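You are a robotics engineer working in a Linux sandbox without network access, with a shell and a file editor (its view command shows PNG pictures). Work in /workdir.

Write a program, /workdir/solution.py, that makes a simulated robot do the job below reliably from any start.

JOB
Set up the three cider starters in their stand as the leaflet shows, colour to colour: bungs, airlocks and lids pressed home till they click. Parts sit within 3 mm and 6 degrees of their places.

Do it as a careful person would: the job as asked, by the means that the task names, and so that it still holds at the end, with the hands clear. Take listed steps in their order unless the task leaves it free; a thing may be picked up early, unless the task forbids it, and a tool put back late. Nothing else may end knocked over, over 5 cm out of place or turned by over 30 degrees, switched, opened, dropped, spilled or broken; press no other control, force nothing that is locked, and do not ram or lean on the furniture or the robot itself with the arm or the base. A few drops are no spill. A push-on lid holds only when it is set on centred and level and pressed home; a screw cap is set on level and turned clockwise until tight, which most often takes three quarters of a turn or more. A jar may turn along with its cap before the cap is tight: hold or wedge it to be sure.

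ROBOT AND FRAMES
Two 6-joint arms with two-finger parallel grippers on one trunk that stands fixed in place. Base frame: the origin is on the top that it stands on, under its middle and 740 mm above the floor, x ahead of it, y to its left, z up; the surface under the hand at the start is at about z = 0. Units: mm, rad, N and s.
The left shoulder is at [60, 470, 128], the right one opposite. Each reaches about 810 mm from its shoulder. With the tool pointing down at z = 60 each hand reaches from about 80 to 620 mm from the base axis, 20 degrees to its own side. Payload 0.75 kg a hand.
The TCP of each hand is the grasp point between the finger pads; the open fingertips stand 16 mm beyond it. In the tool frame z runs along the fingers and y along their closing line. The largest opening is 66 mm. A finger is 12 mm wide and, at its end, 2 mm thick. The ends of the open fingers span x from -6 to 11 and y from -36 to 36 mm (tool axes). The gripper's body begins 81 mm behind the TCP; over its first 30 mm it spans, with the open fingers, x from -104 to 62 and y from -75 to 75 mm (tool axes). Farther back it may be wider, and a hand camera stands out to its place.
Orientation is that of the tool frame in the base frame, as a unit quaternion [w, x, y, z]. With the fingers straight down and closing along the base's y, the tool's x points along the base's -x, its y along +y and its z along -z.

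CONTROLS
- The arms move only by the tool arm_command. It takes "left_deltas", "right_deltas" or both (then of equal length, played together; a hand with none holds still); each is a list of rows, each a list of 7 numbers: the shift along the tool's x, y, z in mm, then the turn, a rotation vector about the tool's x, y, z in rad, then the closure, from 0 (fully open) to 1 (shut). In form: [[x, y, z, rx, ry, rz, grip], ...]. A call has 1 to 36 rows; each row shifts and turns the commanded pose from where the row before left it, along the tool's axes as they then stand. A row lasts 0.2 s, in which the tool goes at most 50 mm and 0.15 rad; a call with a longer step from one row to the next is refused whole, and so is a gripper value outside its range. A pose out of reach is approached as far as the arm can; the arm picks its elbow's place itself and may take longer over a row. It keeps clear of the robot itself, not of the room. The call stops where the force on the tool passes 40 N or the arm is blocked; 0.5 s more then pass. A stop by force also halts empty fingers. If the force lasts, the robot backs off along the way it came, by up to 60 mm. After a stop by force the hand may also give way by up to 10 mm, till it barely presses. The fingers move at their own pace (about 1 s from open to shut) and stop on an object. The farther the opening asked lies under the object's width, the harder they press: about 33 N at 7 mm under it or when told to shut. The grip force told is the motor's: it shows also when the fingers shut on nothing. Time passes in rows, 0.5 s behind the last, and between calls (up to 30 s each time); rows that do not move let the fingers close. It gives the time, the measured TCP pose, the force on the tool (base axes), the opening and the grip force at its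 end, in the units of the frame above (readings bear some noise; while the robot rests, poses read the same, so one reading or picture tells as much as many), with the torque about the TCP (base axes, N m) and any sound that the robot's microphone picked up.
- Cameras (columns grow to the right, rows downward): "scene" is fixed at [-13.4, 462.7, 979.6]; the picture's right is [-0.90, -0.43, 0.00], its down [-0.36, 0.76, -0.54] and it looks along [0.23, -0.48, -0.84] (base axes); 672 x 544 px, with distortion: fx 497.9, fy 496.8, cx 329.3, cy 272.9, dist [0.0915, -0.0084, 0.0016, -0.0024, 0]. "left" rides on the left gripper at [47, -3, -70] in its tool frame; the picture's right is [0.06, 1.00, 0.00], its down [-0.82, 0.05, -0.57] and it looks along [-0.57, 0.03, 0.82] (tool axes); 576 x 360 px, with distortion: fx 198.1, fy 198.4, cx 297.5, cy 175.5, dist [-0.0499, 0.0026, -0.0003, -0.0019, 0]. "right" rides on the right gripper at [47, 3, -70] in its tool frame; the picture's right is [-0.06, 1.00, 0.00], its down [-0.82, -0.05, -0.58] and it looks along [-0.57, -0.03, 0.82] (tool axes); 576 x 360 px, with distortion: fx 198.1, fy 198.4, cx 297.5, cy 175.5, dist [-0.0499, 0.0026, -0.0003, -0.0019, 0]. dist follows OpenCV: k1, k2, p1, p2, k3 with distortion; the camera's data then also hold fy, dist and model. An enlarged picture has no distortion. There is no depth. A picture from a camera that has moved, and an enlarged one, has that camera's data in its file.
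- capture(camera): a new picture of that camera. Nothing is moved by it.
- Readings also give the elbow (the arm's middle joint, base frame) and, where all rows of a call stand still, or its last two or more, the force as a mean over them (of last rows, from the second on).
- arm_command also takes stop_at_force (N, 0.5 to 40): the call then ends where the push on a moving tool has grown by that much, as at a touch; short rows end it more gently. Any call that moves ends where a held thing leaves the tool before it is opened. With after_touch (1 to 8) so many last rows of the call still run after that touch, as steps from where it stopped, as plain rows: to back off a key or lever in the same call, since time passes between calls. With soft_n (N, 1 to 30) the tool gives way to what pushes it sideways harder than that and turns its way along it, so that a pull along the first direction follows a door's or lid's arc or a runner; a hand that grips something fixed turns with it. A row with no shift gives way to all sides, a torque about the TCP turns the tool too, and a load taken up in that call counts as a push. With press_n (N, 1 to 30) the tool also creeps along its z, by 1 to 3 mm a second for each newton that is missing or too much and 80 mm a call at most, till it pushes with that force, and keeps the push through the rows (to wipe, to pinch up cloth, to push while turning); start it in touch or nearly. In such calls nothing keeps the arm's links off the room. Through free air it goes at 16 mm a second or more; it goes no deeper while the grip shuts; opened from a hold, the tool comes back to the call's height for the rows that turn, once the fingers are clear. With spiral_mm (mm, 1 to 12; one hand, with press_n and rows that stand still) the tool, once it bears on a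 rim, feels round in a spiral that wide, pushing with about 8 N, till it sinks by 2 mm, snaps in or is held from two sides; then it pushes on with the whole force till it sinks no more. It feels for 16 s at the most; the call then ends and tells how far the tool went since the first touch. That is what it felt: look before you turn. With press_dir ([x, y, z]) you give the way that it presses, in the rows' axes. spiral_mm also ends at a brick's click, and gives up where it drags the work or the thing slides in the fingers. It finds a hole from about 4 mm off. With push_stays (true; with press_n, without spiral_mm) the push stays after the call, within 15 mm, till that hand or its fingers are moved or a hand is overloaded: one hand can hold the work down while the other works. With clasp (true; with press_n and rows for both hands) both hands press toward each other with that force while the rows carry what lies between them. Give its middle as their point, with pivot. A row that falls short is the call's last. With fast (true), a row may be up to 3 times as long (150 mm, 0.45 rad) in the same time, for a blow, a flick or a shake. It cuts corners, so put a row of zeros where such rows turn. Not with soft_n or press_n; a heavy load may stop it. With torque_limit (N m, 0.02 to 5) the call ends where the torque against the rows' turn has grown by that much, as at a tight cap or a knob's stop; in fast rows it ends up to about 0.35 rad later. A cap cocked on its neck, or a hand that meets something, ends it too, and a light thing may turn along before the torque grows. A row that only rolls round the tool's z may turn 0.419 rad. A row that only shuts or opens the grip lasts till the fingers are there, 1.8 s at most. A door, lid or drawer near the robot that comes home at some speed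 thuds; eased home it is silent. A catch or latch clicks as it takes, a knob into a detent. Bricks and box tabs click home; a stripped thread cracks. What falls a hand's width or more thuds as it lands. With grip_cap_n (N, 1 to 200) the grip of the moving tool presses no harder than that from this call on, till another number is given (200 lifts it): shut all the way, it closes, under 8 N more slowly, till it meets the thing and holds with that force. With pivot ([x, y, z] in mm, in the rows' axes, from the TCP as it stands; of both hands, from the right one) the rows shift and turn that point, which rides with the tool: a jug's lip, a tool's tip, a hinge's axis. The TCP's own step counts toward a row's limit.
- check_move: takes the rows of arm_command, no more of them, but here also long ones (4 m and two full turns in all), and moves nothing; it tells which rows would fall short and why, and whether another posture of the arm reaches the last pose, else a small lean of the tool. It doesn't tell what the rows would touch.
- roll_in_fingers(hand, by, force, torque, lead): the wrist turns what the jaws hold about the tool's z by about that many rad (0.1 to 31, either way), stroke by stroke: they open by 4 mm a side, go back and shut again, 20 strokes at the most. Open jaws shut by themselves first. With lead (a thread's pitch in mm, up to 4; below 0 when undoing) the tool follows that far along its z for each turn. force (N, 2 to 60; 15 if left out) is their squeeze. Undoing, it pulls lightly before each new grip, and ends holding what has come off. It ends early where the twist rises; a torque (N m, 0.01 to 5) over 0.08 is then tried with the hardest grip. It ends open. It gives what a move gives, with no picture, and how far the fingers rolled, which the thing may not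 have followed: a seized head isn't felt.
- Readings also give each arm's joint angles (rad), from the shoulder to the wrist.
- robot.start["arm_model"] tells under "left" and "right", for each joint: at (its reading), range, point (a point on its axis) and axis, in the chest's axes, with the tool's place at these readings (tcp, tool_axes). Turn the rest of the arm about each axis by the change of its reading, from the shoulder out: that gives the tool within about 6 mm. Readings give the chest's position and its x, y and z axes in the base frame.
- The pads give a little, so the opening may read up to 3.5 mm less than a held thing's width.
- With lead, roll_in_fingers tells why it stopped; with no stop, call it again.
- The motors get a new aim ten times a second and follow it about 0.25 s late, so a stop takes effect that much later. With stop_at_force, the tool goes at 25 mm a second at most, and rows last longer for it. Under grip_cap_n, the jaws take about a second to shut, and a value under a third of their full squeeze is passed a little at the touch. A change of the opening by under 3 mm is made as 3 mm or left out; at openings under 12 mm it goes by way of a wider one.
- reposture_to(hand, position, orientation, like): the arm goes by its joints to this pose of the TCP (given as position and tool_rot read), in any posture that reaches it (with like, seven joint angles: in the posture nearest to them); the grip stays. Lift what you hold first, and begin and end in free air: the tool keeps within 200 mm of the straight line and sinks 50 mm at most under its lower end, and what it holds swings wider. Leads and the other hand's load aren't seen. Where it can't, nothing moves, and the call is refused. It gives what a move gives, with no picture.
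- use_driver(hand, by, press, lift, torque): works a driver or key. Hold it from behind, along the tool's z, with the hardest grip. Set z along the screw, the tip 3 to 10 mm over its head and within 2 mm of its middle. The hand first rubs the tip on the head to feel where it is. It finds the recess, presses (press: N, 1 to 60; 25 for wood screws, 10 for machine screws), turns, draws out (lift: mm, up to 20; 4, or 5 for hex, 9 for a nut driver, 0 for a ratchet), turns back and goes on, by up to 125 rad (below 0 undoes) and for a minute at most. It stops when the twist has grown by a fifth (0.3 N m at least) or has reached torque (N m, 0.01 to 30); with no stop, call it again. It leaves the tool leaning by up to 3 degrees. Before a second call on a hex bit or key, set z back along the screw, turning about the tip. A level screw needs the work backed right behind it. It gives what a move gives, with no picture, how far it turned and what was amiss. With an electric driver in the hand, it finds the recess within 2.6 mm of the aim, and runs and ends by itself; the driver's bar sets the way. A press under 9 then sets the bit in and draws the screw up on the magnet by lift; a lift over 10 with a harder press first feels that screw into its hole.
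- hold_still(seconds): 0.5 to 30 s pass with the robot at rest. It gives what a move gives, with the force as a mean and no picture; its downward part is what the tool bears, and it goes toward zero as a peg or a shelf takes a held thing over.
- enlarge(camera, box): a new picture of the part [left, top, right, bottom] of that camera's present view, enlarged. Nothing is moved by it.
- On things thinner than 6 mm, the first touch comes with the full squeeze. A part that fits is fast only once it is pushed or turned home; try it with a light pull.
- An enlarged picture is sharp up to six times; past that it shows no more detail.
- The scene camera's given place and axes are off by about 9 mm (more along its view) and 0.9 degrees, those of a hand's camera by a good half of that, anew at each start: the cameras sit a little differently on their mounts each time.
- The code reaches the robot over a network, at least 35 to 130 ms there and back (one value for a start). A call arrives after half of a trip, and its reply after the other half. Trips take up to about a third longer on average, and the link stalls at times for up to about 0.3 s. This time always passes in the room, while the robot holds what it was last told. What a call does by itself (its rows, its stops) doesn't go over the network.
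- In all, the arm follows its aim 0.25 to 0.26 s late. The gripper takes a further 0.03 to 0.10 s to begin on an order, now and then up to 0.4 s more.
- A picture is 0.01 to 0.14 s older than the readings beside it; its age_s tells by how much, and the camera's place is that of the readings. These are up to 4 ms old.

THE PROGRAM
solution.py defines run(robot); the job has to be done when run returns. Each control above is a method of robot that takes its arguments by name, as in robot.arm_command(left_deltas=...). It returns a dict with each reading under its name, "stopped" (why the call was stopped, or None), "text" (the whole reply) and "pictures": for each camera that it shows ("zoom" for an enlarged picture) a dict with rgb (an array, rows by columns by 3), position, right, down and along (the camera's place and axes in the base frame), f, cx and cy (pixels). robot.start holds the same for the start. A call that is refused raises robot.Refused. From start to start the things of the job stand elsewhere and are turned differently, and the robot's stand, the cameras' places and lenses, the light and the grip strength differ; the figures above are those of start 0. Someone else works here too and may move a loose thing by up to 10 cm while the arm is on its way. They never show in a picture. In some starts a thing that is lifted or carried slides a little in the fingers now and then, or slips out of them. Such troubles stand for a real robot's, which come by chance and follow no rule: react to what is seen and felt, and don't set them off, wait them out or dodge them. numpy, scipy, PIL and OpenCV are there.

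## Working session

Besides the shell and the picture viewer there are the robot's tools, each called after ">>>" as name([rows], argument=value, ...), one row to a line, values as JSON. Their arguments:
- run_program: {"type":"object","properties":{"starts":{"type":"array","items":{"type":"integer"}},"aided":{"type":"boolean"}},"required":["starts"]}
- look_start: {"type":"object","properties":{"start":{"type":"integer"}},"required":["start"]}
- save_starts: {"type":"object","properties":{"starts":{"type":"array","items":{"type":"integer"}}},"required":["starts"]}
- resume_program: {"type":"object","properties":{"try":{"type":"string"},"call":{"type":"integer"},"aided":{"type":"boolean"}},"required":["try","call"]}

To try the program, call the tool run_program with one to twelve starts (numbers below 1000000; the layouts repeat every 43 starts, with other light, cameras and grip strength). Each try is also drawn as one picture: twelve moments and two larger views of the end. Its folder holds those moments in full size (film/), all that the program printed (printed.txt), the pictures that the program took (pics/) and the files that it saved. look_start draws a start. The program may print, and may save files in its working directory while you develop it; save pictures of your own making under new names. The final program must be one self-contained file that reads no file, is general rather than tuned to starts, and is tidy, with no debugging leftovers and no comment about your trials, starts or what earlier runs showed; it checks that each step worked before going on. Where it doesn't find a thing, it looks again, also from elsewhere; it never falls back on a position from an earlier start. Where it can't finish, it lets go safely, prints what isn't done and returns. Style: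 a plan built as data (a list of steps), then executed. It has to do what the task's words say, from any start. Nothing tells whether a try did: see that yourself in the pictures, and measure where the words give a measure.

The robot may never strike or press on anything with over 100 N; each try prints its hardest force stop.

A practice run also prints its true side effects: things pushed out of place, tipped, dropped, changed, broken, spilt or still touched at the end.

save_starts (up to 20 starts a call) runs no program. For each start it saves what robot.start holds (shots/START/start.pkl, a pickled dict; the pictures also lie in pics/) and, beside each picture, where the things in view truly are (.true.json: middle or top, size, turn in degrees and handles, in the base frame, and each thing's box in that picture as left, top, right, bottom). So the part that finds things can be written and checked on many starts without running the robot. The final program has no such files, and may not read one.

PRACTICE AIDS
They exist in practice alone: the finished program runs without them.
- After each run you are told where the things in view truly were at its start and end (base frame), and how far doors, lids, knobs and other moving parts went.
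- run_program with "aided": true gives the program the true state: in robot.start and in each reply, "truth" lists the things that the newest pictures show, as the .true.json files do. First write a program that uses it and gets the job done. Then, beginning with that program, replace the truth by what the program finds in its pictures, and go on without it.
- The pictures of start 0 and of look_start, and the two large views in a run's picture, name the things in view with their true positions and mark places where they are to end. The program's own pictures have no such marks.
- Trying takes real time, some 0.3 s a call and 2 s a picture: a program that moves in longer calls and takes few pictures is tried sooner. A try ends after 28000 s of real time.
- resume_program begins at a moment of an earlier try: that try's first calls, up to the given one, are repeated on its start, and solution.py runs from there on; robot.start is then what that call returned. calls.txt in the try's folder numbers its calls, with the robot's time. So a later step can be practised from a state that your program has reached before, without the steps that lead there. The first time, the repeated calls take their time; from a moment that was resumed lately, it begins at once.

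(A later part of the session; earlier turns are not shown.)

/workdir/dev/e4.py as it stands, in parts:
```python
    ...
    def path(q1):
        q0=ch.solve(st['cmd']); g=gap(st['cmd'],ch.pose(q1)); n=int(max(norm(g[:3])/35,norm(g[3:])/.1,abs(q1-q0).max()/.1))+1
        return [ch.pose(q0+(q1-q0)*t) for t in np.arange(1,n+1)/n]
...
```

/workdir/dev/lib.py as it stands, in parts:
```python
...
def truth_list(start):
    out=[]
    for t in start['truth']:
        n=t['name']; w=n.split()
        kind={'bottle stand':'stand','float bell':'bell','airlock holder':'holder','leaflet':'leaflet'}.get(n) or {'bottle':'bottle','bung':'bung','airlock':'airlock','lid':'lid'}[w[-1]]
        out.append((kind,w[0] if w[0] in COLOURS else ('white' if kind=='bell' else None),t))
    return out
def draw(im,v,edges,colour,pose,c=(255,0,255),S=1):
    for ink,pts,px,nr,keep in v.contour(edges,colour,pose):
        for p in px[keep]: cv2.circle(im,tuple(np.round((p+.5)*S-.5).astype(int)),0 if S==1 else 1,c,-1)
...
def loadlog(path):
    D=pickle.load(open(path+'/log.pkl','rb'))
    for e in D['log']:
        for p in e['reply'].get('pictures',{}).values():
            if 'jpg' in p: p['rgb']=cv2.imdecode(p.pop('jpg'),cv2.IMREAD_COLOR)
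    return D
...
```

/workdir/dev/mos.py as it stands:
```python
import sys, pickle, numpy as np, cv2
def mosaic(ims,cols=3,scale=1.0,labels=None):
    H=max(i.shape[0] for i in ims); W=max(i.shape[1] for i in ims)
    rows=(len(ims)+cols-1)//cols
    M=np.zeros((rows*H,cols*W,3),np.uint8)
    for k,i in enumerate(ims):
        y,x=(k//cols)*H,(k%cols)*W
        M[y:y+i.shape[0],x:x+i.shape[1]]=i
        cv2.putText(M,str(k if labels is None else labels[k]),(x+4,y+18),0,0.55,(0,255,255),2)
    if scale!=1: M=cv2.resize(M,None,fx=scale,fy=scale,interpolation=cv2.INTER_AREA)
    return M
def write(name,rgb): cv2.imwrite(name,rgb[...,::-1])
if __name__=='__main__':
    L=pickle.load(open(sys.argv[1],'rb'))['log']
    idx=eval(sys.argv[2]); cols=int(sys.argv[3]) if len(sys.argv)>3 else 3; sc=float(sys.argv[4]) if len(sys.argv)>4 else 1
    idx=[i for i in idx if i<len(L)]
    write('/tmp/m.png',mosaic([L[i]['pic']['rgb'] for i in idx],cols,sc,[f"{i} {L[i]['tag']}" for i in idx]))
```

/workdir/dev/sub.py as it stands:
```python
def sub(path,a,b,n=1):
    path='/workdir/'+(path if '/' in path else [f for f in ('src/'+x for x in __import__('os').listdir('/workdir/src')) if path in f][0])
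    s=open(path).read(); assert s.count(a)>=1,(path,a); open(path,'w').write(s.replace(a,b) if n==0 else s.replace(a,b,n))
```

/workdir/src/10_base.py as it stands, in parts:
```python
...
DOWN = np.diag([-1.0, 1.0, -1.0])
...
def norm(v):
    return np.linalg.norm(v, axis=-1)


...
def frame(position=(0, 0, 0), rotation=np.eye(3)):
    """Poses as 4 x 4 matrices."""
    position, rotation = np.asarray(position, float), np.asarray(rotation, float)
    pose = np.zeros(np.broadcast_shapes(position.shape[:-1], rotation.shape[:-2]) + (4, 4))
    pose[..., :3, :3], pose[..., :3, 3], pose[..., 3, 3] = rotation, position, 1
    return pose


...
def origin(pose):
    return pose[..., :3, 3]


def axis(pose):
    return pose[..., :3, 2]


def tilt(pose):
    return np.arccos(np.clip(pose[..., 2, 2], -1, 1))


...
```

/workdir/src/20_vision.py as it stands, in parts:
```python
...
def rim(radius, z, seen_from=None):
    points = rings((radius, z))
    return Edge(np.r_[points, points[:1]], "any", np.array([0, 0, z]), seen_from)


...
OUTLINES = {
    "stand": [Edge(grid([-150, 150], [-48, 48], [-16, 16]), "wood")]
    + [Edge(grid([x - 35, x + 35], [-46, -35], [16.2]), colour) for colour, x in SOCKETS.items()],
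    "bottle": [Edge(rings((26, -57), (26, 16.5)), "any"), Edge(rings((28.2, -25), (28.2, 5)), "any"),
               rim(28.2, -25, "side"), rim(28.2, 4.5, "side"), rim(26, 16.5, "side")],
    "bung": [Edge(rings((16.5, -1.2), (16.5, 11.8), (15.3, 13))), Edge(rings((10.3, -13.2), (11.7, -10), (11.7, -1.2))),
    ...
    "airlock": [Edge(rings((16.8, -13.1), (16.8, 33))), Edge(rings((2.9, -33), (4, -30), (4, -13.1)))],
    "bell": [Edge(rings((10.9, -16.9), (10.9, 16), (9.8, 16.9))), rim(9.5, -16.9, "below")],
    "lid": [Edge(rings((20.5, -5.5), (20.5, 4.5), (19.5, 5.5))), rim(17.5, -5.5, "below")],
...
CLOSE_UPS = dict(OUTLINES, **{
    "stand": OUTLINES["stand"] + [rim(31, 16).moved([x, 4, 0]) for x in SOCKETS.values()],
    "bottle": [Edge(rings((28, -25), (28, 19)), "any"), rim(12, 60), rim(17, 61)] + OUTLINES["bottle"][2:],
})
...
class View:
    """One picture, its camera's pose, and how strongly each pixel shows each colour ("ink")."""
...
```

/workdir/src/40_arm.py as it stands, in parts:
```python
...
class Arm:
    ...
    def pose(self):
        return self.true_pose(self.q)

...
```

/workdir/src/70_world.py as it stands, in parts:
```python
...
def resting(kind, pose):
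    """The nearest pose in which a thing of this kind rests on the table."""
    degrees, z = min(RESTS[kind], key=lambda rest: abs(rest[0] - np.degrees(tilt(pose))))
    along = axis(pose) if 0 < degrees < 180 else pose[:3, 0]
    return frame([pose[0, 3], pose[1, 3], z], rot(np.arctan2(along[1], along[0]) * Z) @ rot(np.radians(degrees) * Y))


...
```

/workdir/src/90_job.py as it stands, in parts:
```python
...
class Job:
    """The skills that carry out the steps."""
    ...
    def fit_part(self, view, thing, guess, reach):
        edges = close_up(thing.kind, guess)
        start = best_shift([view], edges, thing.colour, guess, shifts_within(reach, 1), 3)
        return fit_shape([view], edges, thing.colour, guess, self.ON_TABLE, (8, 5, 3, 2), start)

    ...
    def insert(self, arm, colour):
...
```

```bash
cd /workdir && ls runs | grep 022 | tr '\n' ' '; grep -n "injected drop of the .* bung" -A45 runs/022_start1/trace.txt | cut -c1-200 | head -90
```

```text
022_start0 022_start1 022_start10 022_start11 022_start4 022_start5 022_start7 022_start9 111: 312 t 391 RECOVER injected drop of the yellow bung
112- 318 t 397 SEARCH yellow bung
113- 320 t 403   at left [290. 356. 242.] q [-0.35 -0.38  1.92 -0.11  1.58  0.83] miss [-2.2  1.9  2.9]
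114- 322 t 403   spot yellow bung sup 0.41/0.53 lost
115- 324 t 406   at left [266. 334. 233.] q [-0.41 -0.21  1.83 -0.18  1.83  0.07] miss [ 1.9  0.5 -0.7]
116- 326 t 406   spot yellow bung sup 0.45/0.95 est-true [-0.   0.3  0. ] tilt 180/180 true [301. 315.  13.]
117- 326 t 406 PICK yellow bung yellow True
118- 329 t 416   at left [315. 315.  69.] q [-0.33  0.39  1.8  -0.3   1.7  -0.37] miss [-0.7  0.9 -0.7]
119- 331 t 416   see_part yellow bung sup 0.91/0.91 moved [ 0.2 -0.3 -0.9] est-true [ 0.2  0.1 -0.9] tilt 180/180 true [301. 315.  13.]
120- 334 t 433 RECOVER something is in the way of the left hand
121- 336 t 435 PICK yellow bung yellow True
122- 340 t 456   at left [301. 307.  67.] q [-1.12 -0.02  2.42  1.03  1.06  0.99] miss [ 0.5 -1.3 -2.4]
123- 342 t 456   see_part yellow bung sup 1.00/1.00 moved [-1.1 -0.7 -0.1] est-true [-0.9 -0.6 -1. ] tilt 180/180 true [301. 315.  13.]
124- 343 t 464 RECOVER something is in the way of the left hand
125- 345 t 466 PICK yellow bung yellow True
126- 349 t 483   at left [303. 307.  75.] q [-1.09  0.05  2.29  0.89  1.22 -2.22] miss [-0.4 -1.3  0.9]
127- 351 t 483   see_part yellow bung sup 1.00/1.00 moved [0.9 0.6 1.2] est-true [0.  0.  0.2] tilt 180/180 true [301. 315.  13.]
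128- 352 t 491 RECOVER something is in the way of the left hand
129- 354 t 493 PICK yellow bung yellow True
130- 357 t 507   at left [304. 311.  74.] q [-0.99 -0.27  2.65 -1.84 -0.6   1.25] miss [ 1.  -1.5  0.7]
131- 359 t 507   see_part yellow bung sup 1.00/1.00 moved [-0.1 -0.4  0.2] est-true [-0.1 -0.4  0.4] tilt 180/180 true [301. 315.  13.]
132- 361 t 520 RECOVER something is in the way of the left hand
133- 363 t 522 PICK yellow bung yellow True
134- 367 t 542   at left [299. 308.  73.] q [-1.03 -0.26  2.66 -1.83 -0.63 -1.94] miss [-0.9 -3.4  2.7]
135- 369 t 542   see_part yellow bung sup 0.99/0.99 moved [-0.8 -0.3 -1.3] est-true [-0.9 -0.7 -0.9] tilt 180/180 true [301. 315.  13.]
136- 372 t 558 RECOVER the left arm cannot get there
137- 376 t 562 PICK green bung green True
138- 380 t 579   at left [225.  92.  88.] q [-1.17  0.15  1.88  0.04  0.94  0.15] miss [ 0.9 -0.4  2. ]
139- 382 t 579   see_part green bung sup 1.00/1.00 moved [ 0.2 -0.6  0.1] est-true [-0.1 -1.   0.1] tilt 0/0 true [218.  96.  13.]
140- 384 t 581     descend 28 miss [ 0.5 -0.1 -0.7] [-0.  -0.   0.1]
141- 386 t 582   see_part green bung sup 1.00/1.00 moved [ 0.3 -0.  -0.2] est-true [ 0.2 -1.  -0.1] tilt 0/0 true [218.  96.  13.]
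142- 388 t 584     descend 0 miss [ 0.  -0.2 -0.3] [-0.  -0.2 -0.2]
143- 393 t 589   see_held green bung sup 1.00/1.00 w 30.8 dG [-0.   0.1 -0.1] [-0. -0.  0.] est-true [-0.3 -1.   0.3] tilt 0/0 true [219.  95.  67.]
144- 393 t 589 PUT green bung green True left lean 12 12
145- 395 t 594   at left [428.  78. 202.] q [-0.81  0.53  0.92  0.    1.54  0.3 ] miss [-0.6 -0.2 -0.1]
146- 397 t 594   see_held green bung sup 0.99/0.99 w 30.8 dG [ 0.1 -0.  -0.1] [ 0.  0. -0.] est-true [ 0.2 -1.   0.4] tilt 0/1 true [422.  83. 185.]
147- 398 t 594   see_starter green bottle sup 0.83/0.83 moved [-0.5  0.6  1.7] est-true [ 0.4 -0.3  0.3] tilt 0/0 true [422.  83.  69.]
148- 403 t 599     descend 15 miss [ 0.2  0.5 -0.6] [-0.1 -0.2  0.3]
149- 404 t 600     sink 6.0 push 2 off [-1.1  0.2  8.9] [-0.   0.3  0.4] Fz 5.5 
150- 405 t 600     sink 6.0 push 2 off [-0.9  0.3  3. ] [0.1 0.3 0.1] Fz 4.7 
151- 406 t 601     sink 2.0 push 2 off [-0.5  0.3  1.5] [0.2 0.3 0.1] Fz 5.6 
152- 410 t 605 FINISH green bung
153- 413 t 608   at left [430.  76. 218.] q [-0.84  0.54  0.84  0.07  1.59  0.02] miss [-0.8 -0.4  1.2]
154- 414 t 608   see_starter green bung sup 0.98/0.98 moved [-0.1  0.2  1.6] est-true [ 0.3 -1.1  0.9] tilt 0/0 true [422.  84. 132.]
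155- 419 t 613     descend 7 miss [-0.3 -0.1  1. ] [-0.2  0.2  0.1]
156- 420 t 614     sink 6.0 push 0 off [ 0.7 -0.1  3.8] [-0.5 -0.1  0. ] Fz 3.5 
```

```bash
cd /workdir && grep -n "injected drop of the bell" -A95 runs/022_start11/trace.txt | cut -c1-170 | grep -v "sink\|descend" | head -80
```

```text
368: 870 t1261 RECOVER injected drop of the bell
369- 876 t1267 SEARCH bell
370- 878 t1273   at right [ 424. -109.  264.] q [ 1.    0.62  0.62 -0.62  1.85 -1.37] miss [ 0.5  2.6 -2. ]
371- 880 t1273   spot bell sup 0.95/0.96 est-true [-0.1  1.3  1. ] tilt 90/90 true [ 486. -149.   10.]
372- 880 t1273 PICK bell yellow True
373- 883 t1285   at right [ 486. -146.   77.] q [ 0.68  0.7   1.03 -0.08  1.41 -2.36] miss [ 2.2 -2.3  1.8]
374- 885 t1285   see_part bell sup 0.97/0.99 moved [-0.5 -1.   0.5] est-true [-0.6  0.3  1.5] tilt 90/90 true [ 486. -149.   10.]
376- 889 t1288   see_part bell sup 0.96/0.99 moved [ 0.  -0.  -0.3] est-true [-0.6  0.3  1.2] tilt 90/90 true [ 486. -149.   10.]
378- 896 t1296   see_held bell sup 0.77/0.77 w 20.4 dG [ 0.  -0.1 -0.3] [-0.  1.  0.] est-true [-1.5  0.6  1.4] tilt 90/90 true [ 487. -147.   65.]
379- 896 t1296 PUT bell yellow True right lean 90 91
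380- 899 t1316   at right [ 425. -381.   75.] q [ 0.26  0.15  1.91 -0.08  1.05  0.26] miss [ 0.3 -1.6  1.9]
381- 901 t1316   see_held bell sup 0.94/0.94 w 20.2 dG [ 0.5 -0.1 -1.4] [0. 2. 0.] est-true [ 0.2 -0.1  2.3] tilt 92/90 true [ 419. -385.   69.]
385- 910 t1325 PICK bell yellow True
386- 913 t1337   at right [ 441. -379.   67.] q [0.2  0.68 1.25 0.04 1.9  0.2 ] miss [-1.9  0.2 -5.6]
387- 915 t1337   see_part bell sup 0.97/0.98 moved [ 0.7  1.8 -0.7] est-true [0.2 0.1 0.3] tilt 90/90 true [ 419. -381.   10.]
389- 919 t1340   see_part bell sup 0.99/0.99 moved [0.  0.1 0.1] est-true [0.2 0.2 0.4] tilt 90/90 true [ 419. -381.   10.]
391- 926 t1347   see_held bell sup 1.00/1.00 w 21.1 dG [ 0.1  0.2 -0.1] [-0.  1.  0.] est-true [ 0.2  0.1 -0.1] tilt 92/90 true [ 419. -381.   63.]
392- 926 t1347 PUT bell yellow True right lean 50 51
393- 929 t1368   at right [145.  -4.  99.] q [ 1.14  0.23  2.    1.15  0.71 -1.85] miss [1.6 1.  3.6]
394- 931 t1368   see_held bell sup 1.00/1.00 w 21.1 dG [-0.  -0.  -0.1] [ 0. -1. -0.] est-true [0.5 0.6 1. ] tilt 1/178 true [142.  -2.  75.]
398- 943 t1380 PICK bell yellow True
399- 947 t1394   at left [139.  -0.  87.] q [-1.4   0.48  1.35 -0.02  1.32 -0.51] miss [-3.7  0.2 -8.2]
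400- 949 t1394   see_part bell sup 0.98/0.98 moved [ 1.7 -1.   0.2] est-true [ 1.6 -0.5  0.2] tilt 0/180 true [141.  -2.  17.]
402- 953 t1397   see_part bell sup 1.00/1.00 moved [ 0.  -0.8  0.6] est-true [ 1.6 -1.3  0.7] tilt 0/180 true [141.  -2.  17.]
404- 960 t1404   see_held bell sup 0.85/0.85 w 20.4 dG [0.2 0.1 0. ] [0. 1. 0.] est-true [ 2.  -1.   0.5] tilt 1/180 true [141.  -2.  72.]
405- 960 t1404 PUT bell yellow True left lean 0 1
406- 962 t1412   at left [424. 256. 268.] q [-0.54  0.23  1.13  0.    1.75  0.08] miss [ 0.7  1.8 -1.1]
407- 964 t1412   see_held bell sup 0.98/0.98 w 20.2 dG [ 0.9 -0.1 -1.4] [-0. -2.  0.] est-true [ 1.2  0.5 -0. ] tilt 2/179 true [422. 253. 248.]
408- 965 t1412   see_starter yellow airlock sup 0.86/0.86 moved [1.3 0.9 1.8] est-true [0.8 1.2 0.8] tilt 0/0 true [424. 251. 157.]
414- 977 t1423     white 0.7600490196078432
415- 977 t1423   see_starter bell sup 0.73/0.73 moved [-0.3 -0.9  0.9] est-true [  1.5  -0.6 -28.3] tilt 0/180 true [423. 252. 195.]
416- 977 t1423 PICK bell red True
417- 981 t1434   at right [ 199. -213.   90.] q [ 0.86  0.25  1.89  0.28  1.58 -2.62] miss [-1.6  1.7 -6.8]
418- 983 t1434   see_part bell sup 0.87/0.87 moved [-0.4 -0.7 -0.2] est-true [-0.5  0.  -0.2] tilt 0/0 true [ 196. -219.   17.]
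420- 987 t1438   see_part bell sup 0.84/0.84 moved [-0.3 -0.1  0.1] est-true [-0.8 -0.  -0.1] tilt 0/0 true [ 196. -219.   17.]
422- 994 t1446   see_held bell sup 1.00/1.00 w 21.1 dG [ 0.3  0.1 -1.2] [-0.  0.  0.] est-true [-0.3 -0.2  1.1] tilt 0/0 true [ 196. -218.   72.]
423- 994 t1446 PUT bell red True right lean 38 38
424- 997 t1457   at right [396.  65. 271.] q [ 1.03  0.64  0.62 -0.05  1.21 -0.03] miss [ 1.8 -1.  -0.7]
425- 999 t1457   see_held bell sup 0.99/0.99 w 21.1 dG [ 0.1  0.  -0.1] [ 0.  0. -0.] est-true [-0.5  0.4  0.6] tilt 0/0 true [398.  63. 249.]
427-1004 t1461   see_starter red airlock sup 0.86/0.86 moved [-1.2 -1.2  0.6] est-true [-0.3  0.4  1.2] tilt 0/0 true [395.  63. 157.]
432-1013 t1469     white 1.0
433-1013 t1469   see_starter bell sup 0.84/0.84 moved [-0.   0.4 -1.5] est-true [-0.3 -0.2 -0.3] tilt 0/0 true [395.  64. 165.]
434-1013 t1469 PICK bell green True
435-1016 t1477   at right [ 534. -252.   95.] q [ 0.45  0.62  1.1  -0.07  1.4  -0.  ] miss [-0.  -1.  -1.4]
436-1018 t1477   see_part bell sup 1.00/1.00 moved [0.5 0.3 0.3] est-true [0.5 0.3 0.3] tilt 0/0 true [ 531. -256.   17.]
438-1022 t1480   see_part bell sup 1.00/1.00 moved [ 0.1 -0.1  0.3] est-true [0.6 0.2 0.6] tilt 0/0 true [ 531. -256.   17.]
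440-1029 t1487   see_held bell sup 1.00/1.00 w 20.6 dG [ 0.4  0.  -1.1] [ 0. -1.  0.] est-true [0.1 0.1 1.6] tilt 0/0 true [ 531. -255.   72.]
441-1029 t1487 PUT bell green True right lean 0 -1
442-1031 t1496   at right [200. -34.  92.] q [ 1.28  0.41  1.47 -0.08  1.26 -0.03] miss [-0.8  3.2  0.3]
443-1033 t1496   see_held bell sup 1.00/1.00 w 20.6 dG [ 0.1 -0.  -0.2] [-0. -0. -0.] est-true [-0.4  0.5  0.8] tilt 1/0 true [200. -40.  72.]
447-1042 t1505 PICK bell green True
448-1046 t1516   at left [195. -39.  94.] q [-1.31  0.51  1.3  -0.02  1.13  0.12] miss [-5.2  0.8 -1.7]
449-1048 t1516   see_part bell sup 0.96/0.96 moved [ 1.  -1.5 -0.1] est-true [ 0.6 -0.6 -0.1] tilt 0/0 true [201. -43.  17.]
451-1053 t1520   see_part bell sup 0.96/0.96 moved [-0.2 -0.6  0.3] est-true [ 0.4 -1.2  0.2] tilt 0/0 true [201. -43.  17.]
453-1063 t1531   see_held bell sup 0.90/0.90 w 20.6 dG [ 0.  -0.  -1.5] [-0. -1.  0.] est-true [0.3 0.1 0.9] tilt 1/0 true [199. -45.  72.]
454-1063 t1531 PUT bell green True left lean 12 11
455-1065 t1537   at left [412. 165. 271.] q [-0.71  0.27  1.07 -0.02  1.6   0.17] miss [-0.5  3.  -1.1]
456-1067 t1537   see_held bell sup 0.98/0.98 w 20.6 dG [-0.2  0.1  0.3] [ 0.  1. -0.] est-true [0.9 0.1 0.3] tilt 1/1 true [411. 162. 246.]
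457-1068 t1537   see_starter green airlock sup 0.86/0.86 moved [-1.8 -0.8  1.2] est-true [0.7 0.5 0.3] tilt 0/0 true [410. 158. 157.]
462-1079 t1547     white 1.0
463-1079 t1547   see_starter bell sup 0.82/0.82 moved [-0.1  0.3  1.5] est-true [-0.4  0.8  1.8] tilt 0/0 true [411. 158. 165.]
```

```bash
cd /workdir && for s in 0 7 9 10 4; do echo == $s; grep -n "RECOVER\|SEARCH\| spot " runs/022_start$s/trace.txt | cut -c1-150; done | head -120
```

```text
== 0
7:  90 t 132 RECOVER injected drop of the red bottle
8:  96 t 138 SEARCH red bottle
10:  99 t 142   spot red bottle sup -1.00/-1.00 lost
12: 103 t 147   spot red bottle sup 0.76/0.76 lost
14: 107 t 151   spot red bottle sup 0.79/0.79 est-true [-1.2 -0.6  0. ] tilt 0/0 true [ 77. 338.  61.]
118: 352 t 421 RECOVER injected drop of the yellow bung
119: 358 t 427 SEARCH yellow bung
121: 363 t 437   spot yellow bung sup 0.31/0.88 est-true [nan nan nan] tilt 180/-1 true [nan nan nan]
125: 370 t 460 RECOVER something is in the way of the right hand
232: 610 t 741 RECOVER injected drop of the yellow airlock
233: 616 t 747 SEARCH yellow airlock
235: 620 t 751   spot yellow airlock sup 0.86/0.86 est-true [-0.7  0.3  0. ] tilt 90/90 true [ 402. -534.   17.]
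307: 762 t 916 RECOVER injected drop of the bell
308: 768 t 922 SEARCH bell
310: 772 t 927   spot bell sup 0.84/0.85 est-true [-0.2  0.8  1. ] tilt 90/90 true [490. -11.  10.]
394: 958 t1170 RECOVER injected drop of the yellow lid
395: 964 t1176 SEARCH yellow lid
397: 968 t1182   spot yellow lid sup 0.94/0.94 est-true [-0.9 -0.2 -0.5] tilt 0/0 true [ 237. -498.    6.]
== 7
4:  73 t 124 RECOVER the yellow airlock is not where it was
5:  75 t 126 SEARCH yellow airlock
7:  80 t 138   spot yellow airlock sup 0.94/0.94 est-true [-0.9 -0.5  0. ] tilt 90/90 true [477.   5.  17.]
27: 139 t 218 RECOVER injected drop of the red bottle
28: 145 t 224 SEARCH red bottle
30: 149 t 231   spot red bottle sup 0.44/0.56 est-true [0.9 1.9 0. ] tilt 90/90 true [502.  -7.  28.]
36: 166 t 260 RECOVER something is in the way of the right hand
40: 175 t 278 RECOVER the red bottle is not where it was
41: 177 t 280 SEARCH red bottle
43: 182 t 289   spot red bottle sup 0.37/0.82 est-true [-0.7  0.3  0. ] tilt 90/90 true [507.  -5.  28.]
119: 345 t 476 RECOVER injected drop of the yellow bung
120: 351 t 482 SEARCH yellow bung
122: 355 t 488   spot yellow bung sup 0.41/1.00 est-true [-0.3  1.8  0.2] tilt 63/64 true [366. 423.  15.]
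209: 527 t 679 RECOVER injected drop of the green airlock
210: 533 t 686 SEARCH green airlock
212: 537 t 690   spot green airlock sup 0.86/0.86 est-true [-0.9  0.6  0. ] tilt 90/90 true [ 226. -357.   17.]
282: 666 t 859 RECOVER the bell is not where it was
283: 668 t 861 SEARCH bell
285: 673 t 874   spot bell sup 0.52/0.87 est-true [-0.1 -1.2  0. ] tilt 0/0 true [454. -70.  17.]
292: 694 t 905 RECOVER injected drop of the bell
293: 700 t 910 SEARCH bell
295: 705 t 913   spot bell sup 0.70/0.70 lost
297: 709 t 918   spot bell sup 0.47/0.90 est-true [-0.2 -2.   0. ] tilt 90/89 true [426. -26.  11.]
299: 709 t 918 RECOVER no way to get at the bell
301: 711 t 920 RECOVER no way to get at the bell
303: 713 t 921 RECOVER no way to get at the bell
305: 715 t 923 RECOVER no way to get at the bell
307: 717 t 925 RECOVER no way to get at the bell
309: 719 t 927 RECOVER no way to get at the bell
311: 721 t 928 RECOVER no way to get at the bell
313: 723 t 930 RECOVER no way to get at the bell
315: 725 t 932 RECOVER no way to get at the bell
317: 727 t 934 RECOVER no way to get at the bell
319: 729 t 935 RECOVER no way to get at the bell
321: 731 t 937 RECOVER no way to get at the bell
323: 733 t 939 RECOVER no way to get at the bell
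325: 735 t 941 RECOVER no way to get at the bell
== 9
7:  89 t 143 RECOVER injected drop of the yellow bottle
8:  95 t 149 SEARCH yellow bottle
10:  99 t 154   spot yellow bottle sup 0.55/0.64 lost
12: 103 t 157   spot yellow bottle sup 0.38/0.48 lost
14: 107 t 163   spot yellow bottle sup 0.73/0.73 est-true [6.6 2.9 0. ] tilt 90/90 true [654. 582.  28.]
24: 127 t 200 RECOVER stopped in row 8 (left hand): the held thing left the tool
25: 133 t 207 SEARCH yellow bottle
27: 138 t 217   spot yellow bottle sup 0.70/0.70 est-true [1.1 2.7 0. ] tilt 90/90 true [550. 773.  28.]
44: 173 t 270 RECOVER the yellow bottle is not where it was
45: 175 t 272 SEARCH yellow bottle
47: 179 t 278   spot yellow bottle sup 0.82/0.82 est-true [-0.7  0.9  0. ] tilt 90/90 true [364. 593.  28.]
122: 333 t 443 RECOVER injected drop of the yellow bung
123: 339 t 450 SEARCH yellow bung
125: 343 t 455   spot yellow bung sup 1.00/1.00 est-true [0.3 1.2 0.2] tilt 63/64 true [272. 221.  15.]
229: 550 t 710 RECOVER injected drop of the green airlock
230: 556 t 717 SEARCH green airlock
232: 560 t 724   spot green airlock sup 0.92/0.92 est-true [ 0.1 -0.7  0. ] tilt 90/90 true [486.   7.  17.]
281: 649 t 844 RECOVER the yellow airlock is not where it was
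282: 651 t 846 SEARCH yellow airlock
284: 655 t 850   spot yellow airlock sup 0.98/0.98 est-true [-0.8  0.   0. ] tilt 90/90 true [ 602. -170.   17.]
326: 748 t 975 RECOVER injected drop of the bell
327: 754 t 981 SEARCH bell
329: 758 t 987   spot bell sup 0.84/0.94 est-true [-1.3  0.   1. ] tilt 90/90 true [224.   2.  10.]
402: 915 t1191 RECOVER injected drop of the green lid
403: 921 t1198 SEARCH green lid
405: 926 t1214   spot green lid sup 0.75/0.75 lost
407: 930 t1217   spot green lid sup 0.67/0.67 lost
409: 935 t1228   spot green lid sup 0.33/0.84 est-true [-0.2  0.1 -0.5] tilt 0/0 true [ 390. -146.    6.]
463:1036 t1353 RECOVER the red lid slid in the fingers
== 10
7:  90 t 141 RECOVER injected drop of the yellow bottle
8:  96 t 147 SEARCH yellow bottle
10: 100 t 154   spot yellow bottle sup 0.88/0.88 lost
12: 105 t 165   spot yellow bottle sup 0.83/0.83 lost
14: 109 t 172   spot yellow bottle sup 0.25/0.25 lost
16: 114 t 176   spot yellow bottle sup 0.49/0.49 lost
18: 119 t 185   spot yellow bottle sup 0.46/0.46 lost
20: 123 t 193   spot yellow bottle sup 0.74/0.74 est-true [ 2.4 -0.4  0. ] tilt 0/0 true [613. 310.  61.]
84: 265 t 334 RECOVER injected drop of the yellow bung
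85: 271 t 340 SEARCH yellow bung
87: 275 t 343   spot yellow bung sup 1.00/1.00 est-true [ 0.9 -0.6  0. ] tilt 0/0 true [257. 502.  13.]
177: 464 t 540 RECOVER injected drop of the yellow airlock
178: 470 t 547 SEARCH yellow airlock
180: 474 t 555   spot yellow airlock sup 0.92/0.92 est-true [0.6 1.2 0. ] tilt 90/90 true [ 360. -324.   17.]
253: 615 t 737 RECOVER injected drop of the bell
254: 621 t 743 SEARCH bell
256: 626 t 753   spot bell sup 0.92/0.92 est-true [-0.1  0.   1. ] tilt 90/90 true [222. -12.  10.]
331: 790 t 994 RECOVER injected drop of the yellow lid
332: 796 t1001 SEARCH yellow lid
334: 800 t1008   spot yellow lid sup 0.97/0.97 est-true [-1.2  2.  -0.5] tilt 0/0 true [ 250. -191.    6.]
== 4
7:  89 t 136 RECOVER injected drop of the yellow bottle
8:  95 t 143 SEARCH yellow bottle
10:  99 t 145   spot yellow bottle sup 0.86/0.86 est-true [3.  1.6 0. ] tilt 90/90 true [544. 532.  28.]
101: 296 t 372 RECOVER injected drop of the yellow bung
102: 302 t 378 SEARCH yellow bung
104: 306 t 384   spot yellow bung sup 0.95/0.95 est-true [0.1 1.1 0. ] tilt 180/180 true [329. 610.  13.]
108: 314 t 415 RECOVER the left arm cannot get there
115: 332 t 471 RECOVER stopped in row 18 (left hand): the force on the tool passed its limit at 40 N (the readings are from after the stop)
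119: 344 t 506 RECOVER something is in the way of the left hand
123: 354 t 540 RECOVER something is in the way of the left hand
130: 370 t 589 RECOVER stopped in row 17 (left hand): the force on the tool passed its limit at 40 N (the readings are from after the stop)
```

```bash
cd /workdir && export OMP_NUM_THREADS=1 OPENBLAS_NUM_THREADS=1 && python3 - <<'E'
exec(open('/workdir/dev/sub.py').read())
sub('world','along = axis(pose) if 0 < degrees < 180 else pose[:3, 0]','along = axis(pose) if 0 < degrees < 180 else np.cross(pose[:3, 1], Z)')
E
cat dev/fits.py; cat dev/lib.py | head -60; python3 dev/fits.py 022_start11 "zoom and i+1 in (880,885,889,896,901,915,919,926,931,949,953,960,964,977,983,987,994,1013)" 6 0.5 nofit
```

```text
# usage: fits.py RUN "cond(i,tag)" cols scale [nofit] -> /tmp/m.png ; draws last fit on each picture
import sys; sys.path.insert(0,'/workdir/dev')
from lib import *
ims=[]
for run in sys.argv[1].split(','):
    D=loadlog('/workdir/runs/'+run); L=D['log']
    for i,e in enumerate(L):
        if not e['reply'].get('pictures'): continue
        tag=e['tag']; zoom=e['name']=='enlarge'
        if not eval(sys.argv[2]): continue
        pic=list(e['reply']['pictures'].values())[0]; im=np.array(pic['rgb']).copy()
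        if e.get('fits') and len(sys.argv)<6:
            f=max(e['fits'],key=lambda f:f['support']); v=View(pic,f['light']); v.pose=f['pose']
            draw(im,v,[Edge(*x) for x in f['edges']],f['colour'],f['fit'])
        cv2.putText(im,'%s %d %s'%(run[4:],i+1,tag),(4,14),0,0.5,(0,0,255),1)
        ims.append(im)
print(len(ims))
s=float(sys.argv[4]); cols=int(sys.argv[3])
ims=[cv2.resize(i,(int(576*s),int(360*s)),interpolation=cv2.INTER_AREA) for i in ims[:24]]
while len(ims)%cols: ims.append(ims[0]*0)
cv2.imwrite('/tmp/m.png',np.vstack([np.hstack(ims[k:k+cols]) for k in range(0,len(ims),cols)])[...,::-1])
import sys, pickle, glob, time, numpy as np, cv2
sys.path.insert(0,'/workdir/dev')
from mos import mosaic, write
for _f in sorted(glob.glob('/workdir/src/*.py')):
    exec(compile(open(_f).read(),_f,'exec'))
class FakeRobot:
    def __init__(s,start): s.start=start
def load(path):
    D=pickle.load(open(path,'rb')); robot=FakeRobot(D['start'])
    arms={h:Arm(robot,h) for h in HANDS}; views=[]
    for e in D['log']:
        v=View(e['pic']); a=arms[e['cam']]
        v.arm,v.q,v.tag,v.opening=a,e['q'],e['tag'],e['w']; v.pose=a.camera_pose(v.q); views.append(v)
    return robot,arms,views
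def inkpic(v):
    im=np.zeros(v.rgb.shape,np.float32)
    for n,c in dict(table=(70,60,40),wood=(120,60,0),dark=(0,0,90),white=(255,255,255),red=(255,0,0),green=(0,255,0),yellow=(255,255,0)).items():
        w=v.ink[n][...,None]/255.; im=im*(1-w)+w*np.array(c)
    return im.astype(np.uint8)
def truth_list(start):
    out=[]
    for t in start['truth']:
        n=t['name']; w=n.split()
        kind={'bottle stand':'stand','float bell':'bell','airlock holder':'holder','leaflet':'leaflet'}.get(n) or {'bottle':'bottle','bung':'bung','airlock':'airlock','lid':'lid'}[w[-1]]
        out.append((kind,w[0] if w[0] in COLOURS else ('white' if kind=='bell' else None),t))
    return out
def draw(im,v,edges,colour,pose,c=(255,0,255),S=1):
    for ink,pts,px,nr,keep in v.contour(edges,colour,pose):
        for p in px[keep]: cv2.circle(im,tuple(np.round((p+.5)*S-.5).astype(int)),0 if S==1 else 1,c,-1)
def load_cal(path):
    r,arms,V=load(path+'/log.pkl'); C=pickle.load(open(path+'/cal.pkl','rb'))
    for h,a in arms.items(): a.errors=C['errors'][h]
    for v in V: v.pose=v.arm.camera_pose(v.q)
    return r,arms,V,C['G']
exec(open('/workdir/dev/rec.py').read())
class Replay:
    """plays back a recorded log"""
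    class Refused(Exception): pass
        D=loadlog(path); s.start=D['start']; s.log=D['log']; s.i=0; s.D=D
    def __getattr__(s,name):
        def f(**k):
            if name=='arm_command':
                j=s.i
                while j<len(s.log)-1 and s.log[j]['name']==name: j+=1
                while s.log[j]['name']!=name: j-=1
                return s.log[j]['reply']
            while s.log[s.i]['name']!=name: s.i+=1
            s.i+=1; return s.log[s.i-1]['reply']
        return f
def logview(L,i,light=None):
    e=L[i]
    if e['name']=='enlarge' and light is None:
        k=max(k for k in range(i) if L[k]['name']=='capture'); light=View(list(L[k]['reply']['pictures'].values())[0]).light
    v=View(list(e['reply']['pictures'].values())[0],light); v.pose=e['pose']; return v
def loadlog(path):
    D=pickle.load(open(path+'/log.pkl','rb'))
    for e in D['log']:
        for p in e['reply'].get('pictures',{}).values():
            if 'jpg' in p: p['rgb']=cv2.imdecode(p.pop('jpg'),cv2.IMREAD_COLOR)
18
```

View /tmp/m.png

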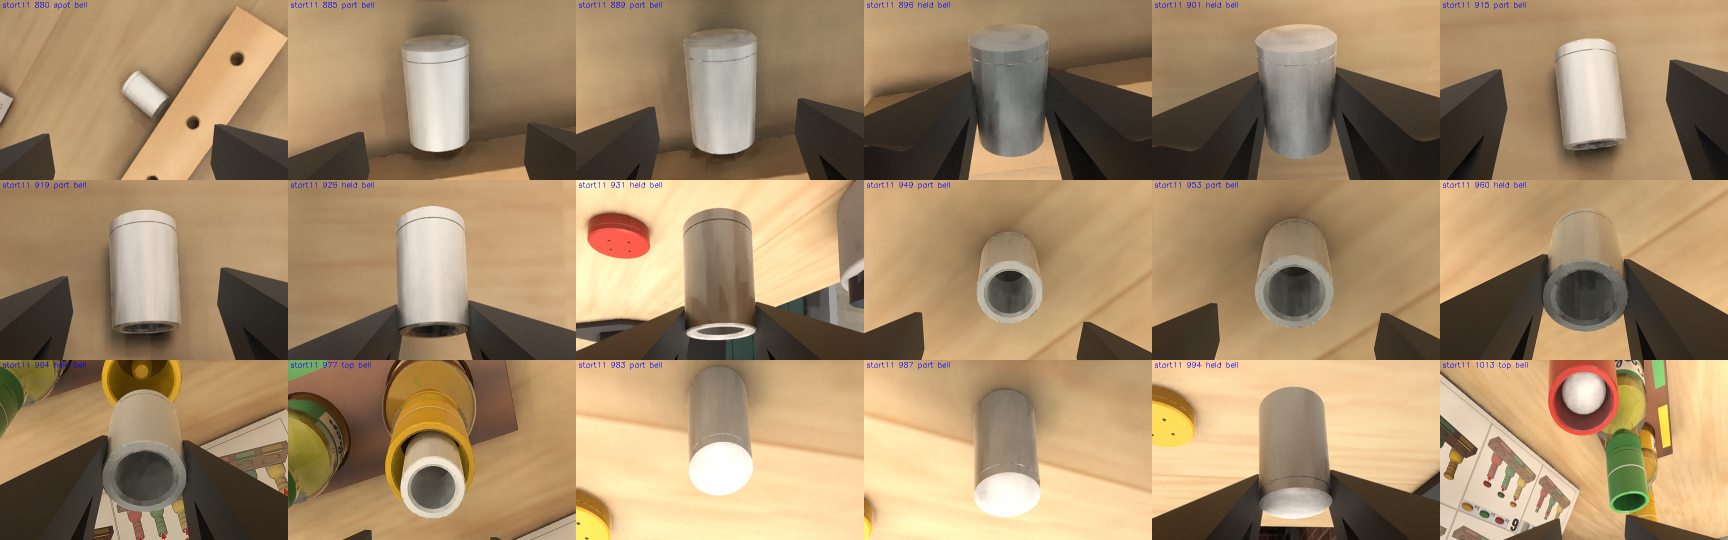

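```bash
cd /workdir && export OMP_NUM_THREADS=1 OPENBLAS_NUM_THREADS=1 && python3 - <<'E'
exec(open('/workdir/dev/sub.py').read())
sub('vision','rim(9.5, -16.9, "below")','rim(8, -16.9, "below")')
E
cat > dev/t30.py <<'E'
import sys; sys.path.insert(0,'/workdir/dev')
from lib import *
class T: pass
J=Job.__new__(Job)
for run in sys.argv[1].split(','):
    D=loadlog('/workdir/runs/'+run); L=D['log']
    for i,e in enumerate(L):
        if e['name']!='enlarge' or not e.get('fits'): continue
        tag=e['tag']
        if not (tag.startswith('part') and ('bell' in tag or 'lid' in tag)): continue
        f=e['fits'][0]; pic=list(e['reply']['pictures'].values())[0]
        v=View(pic,f['light']); v.pose=f['pose']; v.lenient=True
        v.ink['blocked']=np.unpackbits(f['blocked'])[:v.rgb.shape[0]*v.rgb.shape[1]].reshape(v.rgb.shape[:2])*np.uint8(255)
        t=T(); t.kind=tag.split()[-1]; t.colour=f['colour']
        a=J.fit_part(v,t,f['guess'],3); b=J.fit_part(v,t,f['guess']@frame(rotation=DOWN),3)
        tr=[x for k,cc,x in truth_list(e['reply']) if (k,cc)==(t.kind,t.colour)] if 'truth' in e['reply'] else []
        tr=min(tr,key=lambda x:norm(np.array(x['centre'])-origin(D['G']@a.pose)))['tilt'] if tr else None
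        print(run[4:],i+1,tag,'tilt %.0f true %s'%(np.degrees(tilt(f['guess'])),tr),'this %.2f %d other %.2f %d'%(a.support,a.merit,b.support,b.merit),'FLIP' if b.support>.7 and b.merit>1.2*a.merit else '')
E
python3 dev/t30.py 022_start11,022_start0,022_start9,022_start10 | awk '$0 !~ /tilt 0 true 0/ || /FLIP/ || NR%6==0'
```

```text
start11 885 part bell tilt 90 true 90 this 0.97 132 other 0.99 138 
start11 889 part bell tilt 90 true 90 this 0.96 130 other 0.99 136 
start11 915 part bell tilt 90 true 90 this 0.97 132 other 0.98 134 
start11 919 part bell tilt 90 true 90 this 0.99 136 other 0.95 126 
start11 949 part bell tilt 0 true 180 this 0.98 134 other 0.73 117 
start11 953 part bell tilt 0 true 180 this 1.00 140 other 0.72 123 
start11 1022 part bell tilt 0 true 0 this 1.00 140 other 0.60 54 
start11 1123 part green lid tilt 0 true 0 this 0.85 98 other 0.44 -36 
start11 1269 part yellow lid tilt 180 true 180 this 0.96 258 other 1.00 140 
start0 744 part bell tilt 0 true 0 this 0.97 132 other 0.59 44 
start0 778 part bell tilt 90 true 90 this 0.97 88 other 0.97 88 
start0 781 part bell tilt 90 true 90 this 0.98 134 other 0.99 136 
start0 810 part bell tilt 90 true 90 this 0.98 134 other 0.62 63 
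start0 816 part bell tilt 90 true 90 this 0.89 110 other 0.52 12 
start0 843 part bell tilt 0 true 0 this 0.99 138 other 0.56 30 
start0 941 part yellow lid tilt 0 true 0 this 1.00 140 other 0.52 12 
start0 1070 part red lid tilt 0 true 0 this 0.79 82 other 0.41 -50 
start9 763 part bell tilt 90 true 90 this 1.00 140 other 0.99 136 
start9 766 part bell tilt 90 true 90 this 1.00 140 other 0.99 136 
start9 793 part bell tilt 0 true 0 this 0.99 138 other 0.59 46 
start9 897 part green lid tilt 0 true 0 this 0.94 122 other 0.47 -14 
start9 1021 part red lid tilt 0 true 0 this 0.94 122 other 0.48 -12 
start10 632 part bell tilt 90 true 90 this 0.99 136 other 0.98 134 
start10 636 part bell tilt 90 true 90 this 0.98 134 other 0.96 130 
start10 662 part bell tilt 90 true 90 this 0.99 138 other 0.98 134 
start10 666 part bell tilt 90 true 90 this 0.99 136 other 0.98 134 
start10 736 part bell tilt 0 true 0 this 0.99 138 other 0.53 16 
start10 859 part green lid tilt 0 true 0 this 0.91 116 other 0.54 20 
```

```bash
cd /workdir && export OMP_NUM_THREADS=1 OPENBLAS_NUM_THREADS=1 && cat > dev/t31.py <<'E'
import sys; sys.path.insert(0,'/workdir/dev')
from lib import *
class T: pass
J=Job.__new__(Job)
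D=loadlog('/workdir/runs/022_start11'); L=D['log']; ims=[]
for i in (948,952):
    e=L[i]; f=e['fits'][0]; pic=list(e['reply']['pictures'].values())[0]
    v=View(pic,f['light']); v.pose=f['pose']; v.lenient=True
    v.ink['blocked']=np.unpackbits(f['blocked'])[:v.rgb.shape[0]*v.rgb.shape[1]].reshape(v.rgb.shape[:2])*np.uint8(255)
    t=T(); t.kind='bell'; t.colour='white'
    for r in (7.4,7.7,8,8.3,8.6):
        CLOSE_UPS['bell']=[OUTLINES['bell'][0],rim(r,-16.9,'below')]
        b=J.fit_part(v,t,f['guess']@frame(rotation=DOWN),3); print(i,r,round(b.support,2),b.merit,origin(b.pose).round(1))
        if r==8:
            im=np.array(pic['rgb']).copy(); draw(im,v,CLOSE_UPS['bell'],'white',b.pose); ims.append(im)
cv2.imwrite('/tmp/m.png',np.hstack(ims)[...,::-1])
E
python3 dev/t31.py
```

```text
948 7.4 0.99 244 [141.9   0.3  17.1]
948 7.7 0.99 249 [142.3  -0.1  15.6]
948 8 0.73 117 [142.4  -0.1  15.7]
948 8.3 0.87 196 [142.4  -0.1  16.4]
948 8.6 0.97 249 [142.3   0.1  16.3]
952 7.4 0.99 266 [142.   -0.5  17.3]
952 7.7 0.93 235 [142.3  -0.8  16.6]
952 8 0.72 123 [142.4  -0.8  16.6]
952 8.3 0.89 220 [142.3  -0.8  17.1]
952 8.6 0.97 262 [142.3  -0.8  16.8]
```

View /tmp/m.png

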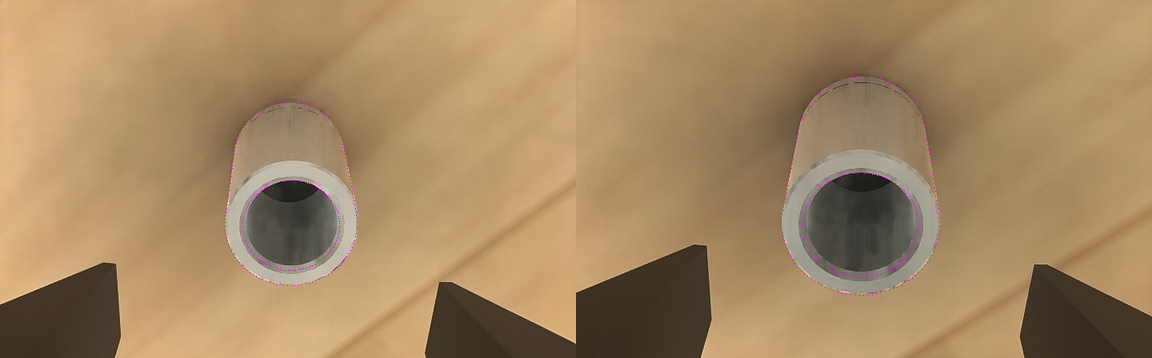

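```bash
cd /workdir && python3 - <<'E'
exec(open('/workdir/dev/sub.py').read())
sub('vision','rim(8, -16.9, "below")','rim(8.6, -16.9, "below")')
E
cat dev/simplan.py; grep -n "RECOVER\| spot " runs/022_start11/trace.txt | tail -12 | cut -c1-150; grep -n "RECOVER\| spot " runs/022_start4/trace.txt | tail -22 | head -10 | cut -c1-150
```

```text
exec(open('/workdir/dev/lib.py').read())
import json,os
def layout(st):
    s=pickle.load(open(f'/workdir/shots/{st}/start.pkl','rb')); T={}
    def add(things):
        for k,c,t in truth_list(dict(truth=things)): T.setdefault((k,c,tuple(t['centre'][:2]) if k=='bell' else 0),t)
    for f in glob.glob(f'/workdir/shots/{st}/pics/*.true.json'): add(json.load(open(f))['things'])
    return s,T
def world_of(st):
    s,T=layout(st); job=Job(FakeRobot(s)); w=job.world; w.walls=np.array([690,620,-570.])
    for (k,c,_),t in T.items():
        pose=frame(t['centre'],rot(np.radians(t['yaw'])*Z)@rot(np.radians(t['tilt'])*Y))
        if k=='stand': w.move_stand(pose)
        elif k=='holder': w.holder.found(pose)
        elif k=='leaflet':
            yaw=wrap(np.radians(t['yaw'])*2)/2; yaw=yaw if abs(yaw)<.8 else wrap(2*(yaw+np.pi/2))/2
            w.leaflet.found(frame(np.array(t['centre'])*[1,1,0]-46*heading(yaw),rot(yaw*Z)))
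        else: w.missing(k,c).found(pose)
    for a in w.arms: a.q=w.station(a,*w.PARK)
    return job,w
def sim(st,fall=False):
    job,w=world_of(st); out=[]; t0=time.time(); miss=[str(t) for t in w.parts if t.pose is None]; wp=[]; rng=np.random.default_rng(st)
    def go(a,q):
        o=w.other(a); pk=w.station(o,*w.PARK)
        if abs(o.q-pk).max()>.1: wp.append(len(route(w,o,pk))); o.q=pk
        wp.append(len(route(w,a,q))); a.q=q
    def move(t,c,direct):
        txt=''; goal=w.goal(t.kind,c)
        for leg in range(5):
            way=plan_pick(w,t,goal,direct); a=way.arm; a.grip=way.grip; a.opening=way.grip.opening; go(a,way.above); a.hold(t,inverse(way.hand)); a.opening=way.grip.width
            put=plan_put(w,a,goal,direct); txt+='%s%d(%.0f,%.0f)'%(a.name[0].upper(),way.grip.lean,way.cost,put.cost); go(a,put.above); a.held=None; a.opening=way.grip.opening
            t.pose=put.pose
            if put.pose is goal or not direct and not hemmed_in(w,t): return txt
            txt+='>'
        return txt+'LOOP'
    for t,c in zip(w.parts,COLOURS*5):
        if not fall and t.kind!='bottle' and t.pose is not None and hemmed_in(w,t): out.append('  ASIDE %s %s %s %s'%(t,origin(t.pose),move(t,c,False),origin(t.pose)))
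    for kind in KINDS:
        line=[]
        for n,c in enumerate(plan_order(w,kind)):
            t=job.part_for(kind,c); txt=c[0]+':'
            try:
              if fall and n==0 and t.pose is not None:
                for _ in range(50):
                    P=rest_poses(RESTS[kind][1:][rng.integers(len(RESTS[kind])-1):][:1],36); p=nudge(P[rng.integers(len(P))],origin(t.pose)*[1,1,0]+np.r_[rng.uniform(-60,60,2),0])
                    if w.room_for(place(p,surface(kind))[None],0,[t])[0]>2: break
                t.pose=p; txt+='[%.0f]'%np.degrees(tilt(p))
              txt+='?' if t.pose is None else '' if fall and n else move(t,c,True)
              t.starter=c; t.pose=w.seat(kind,c); t.lost=False
              if kind in PRESSES and not fall:
                way=plan_press(w,t); txt+='p%s%d(%.0f)'%(way.arm.name[0],way.grip.lean,way.cost); way.arm.opening=way.grip.opening; go(way.arm,way.above)
            except Trouble as e:
                txt+=' FAIL %s %s'%(e,None if t.pose is None else origin(t.pose)); t.starter=c; t.pose=w.seat(kind,c)
                for a in w.arms: a.held=None; a.q=w.station(a,*w.PARK)
            if not (fall and n): line.append(txt)
        out.append(('%s '%kind if fall else '  %-8s'%kind)+'  '.join(line))
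    return 'start %d stand %s %.0fs waypoints max %d %s\n'%(st,origin(w.stand.pose)[:2],time.time()-t0,max(wp),miss)+(' | ' if fall else '\n').join(out)
def one(st): return sim(st,'FALL' in os.environ)
if __name__=='__main__':
    from multiprocessing import Pool
    with Pool(2) as p:
        for r in p.imap(one,[int(a) for a in sys.argv[1:]]): print(r,flush=True)
470:1099 t1570 RECOVER injected drop of the green lid
473:1110 t1587   spot green lid sup 0.84/0.84 est-true [-1.4  0.2 -0.5] tilt 0/0 true [287.  22.   6.]
546:1249 t1734 RECOVER the yellow lid does not sit as it should
553:1258 t1751 RECOVER the yellow lid does not sit as it should
556:1264 t1756   spot yellow lid sup 0.41/0.93 est-true [-1.  -1.  -0.5] tilt 180/180 true [297. 342.   6.]
560:1272 t1786 RECOVER something is in the way of the left hand
562:1274 t1788 RECOVER no way to get at the yellow lid
564:1276 t1790 RECOVER no way to get at the yellow lid
566:1278 t1791 RECOVER no way to get at the yellow lid
568:1280 t1793 RECOVER no way to get at the yellow lid
570:1282 t1795 RECOVER no way to get at the yellow lid
572:1284 t1796 RECOVER no way to get at the yellow lid
130: 370 t 589 RECOVER stopped in row 17 (left hand): the force on the tool passed its limit at 40 N (the readings are from after the stop)
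191: 489 t 728 RECOVER the left arm cannot get there
195: 500 t 758 RECOVER something is in the way of the left hand
199: 510 t 792 RECOVER something is in the way of the left hand
205: 526 t 852 RECOVER the left arm cannot get there
209: 536 t 873 RECOVER the left arm cannot get there
213: 546 t 907 RECOVER something is in the way of the left hand
217: 556 t 944 RECOVER the left arm cannot get there
221: 567 t 976 RECOVER something is in the way of the left hand
225: 577 t1009 RECOVER the left arm cannot get there
```

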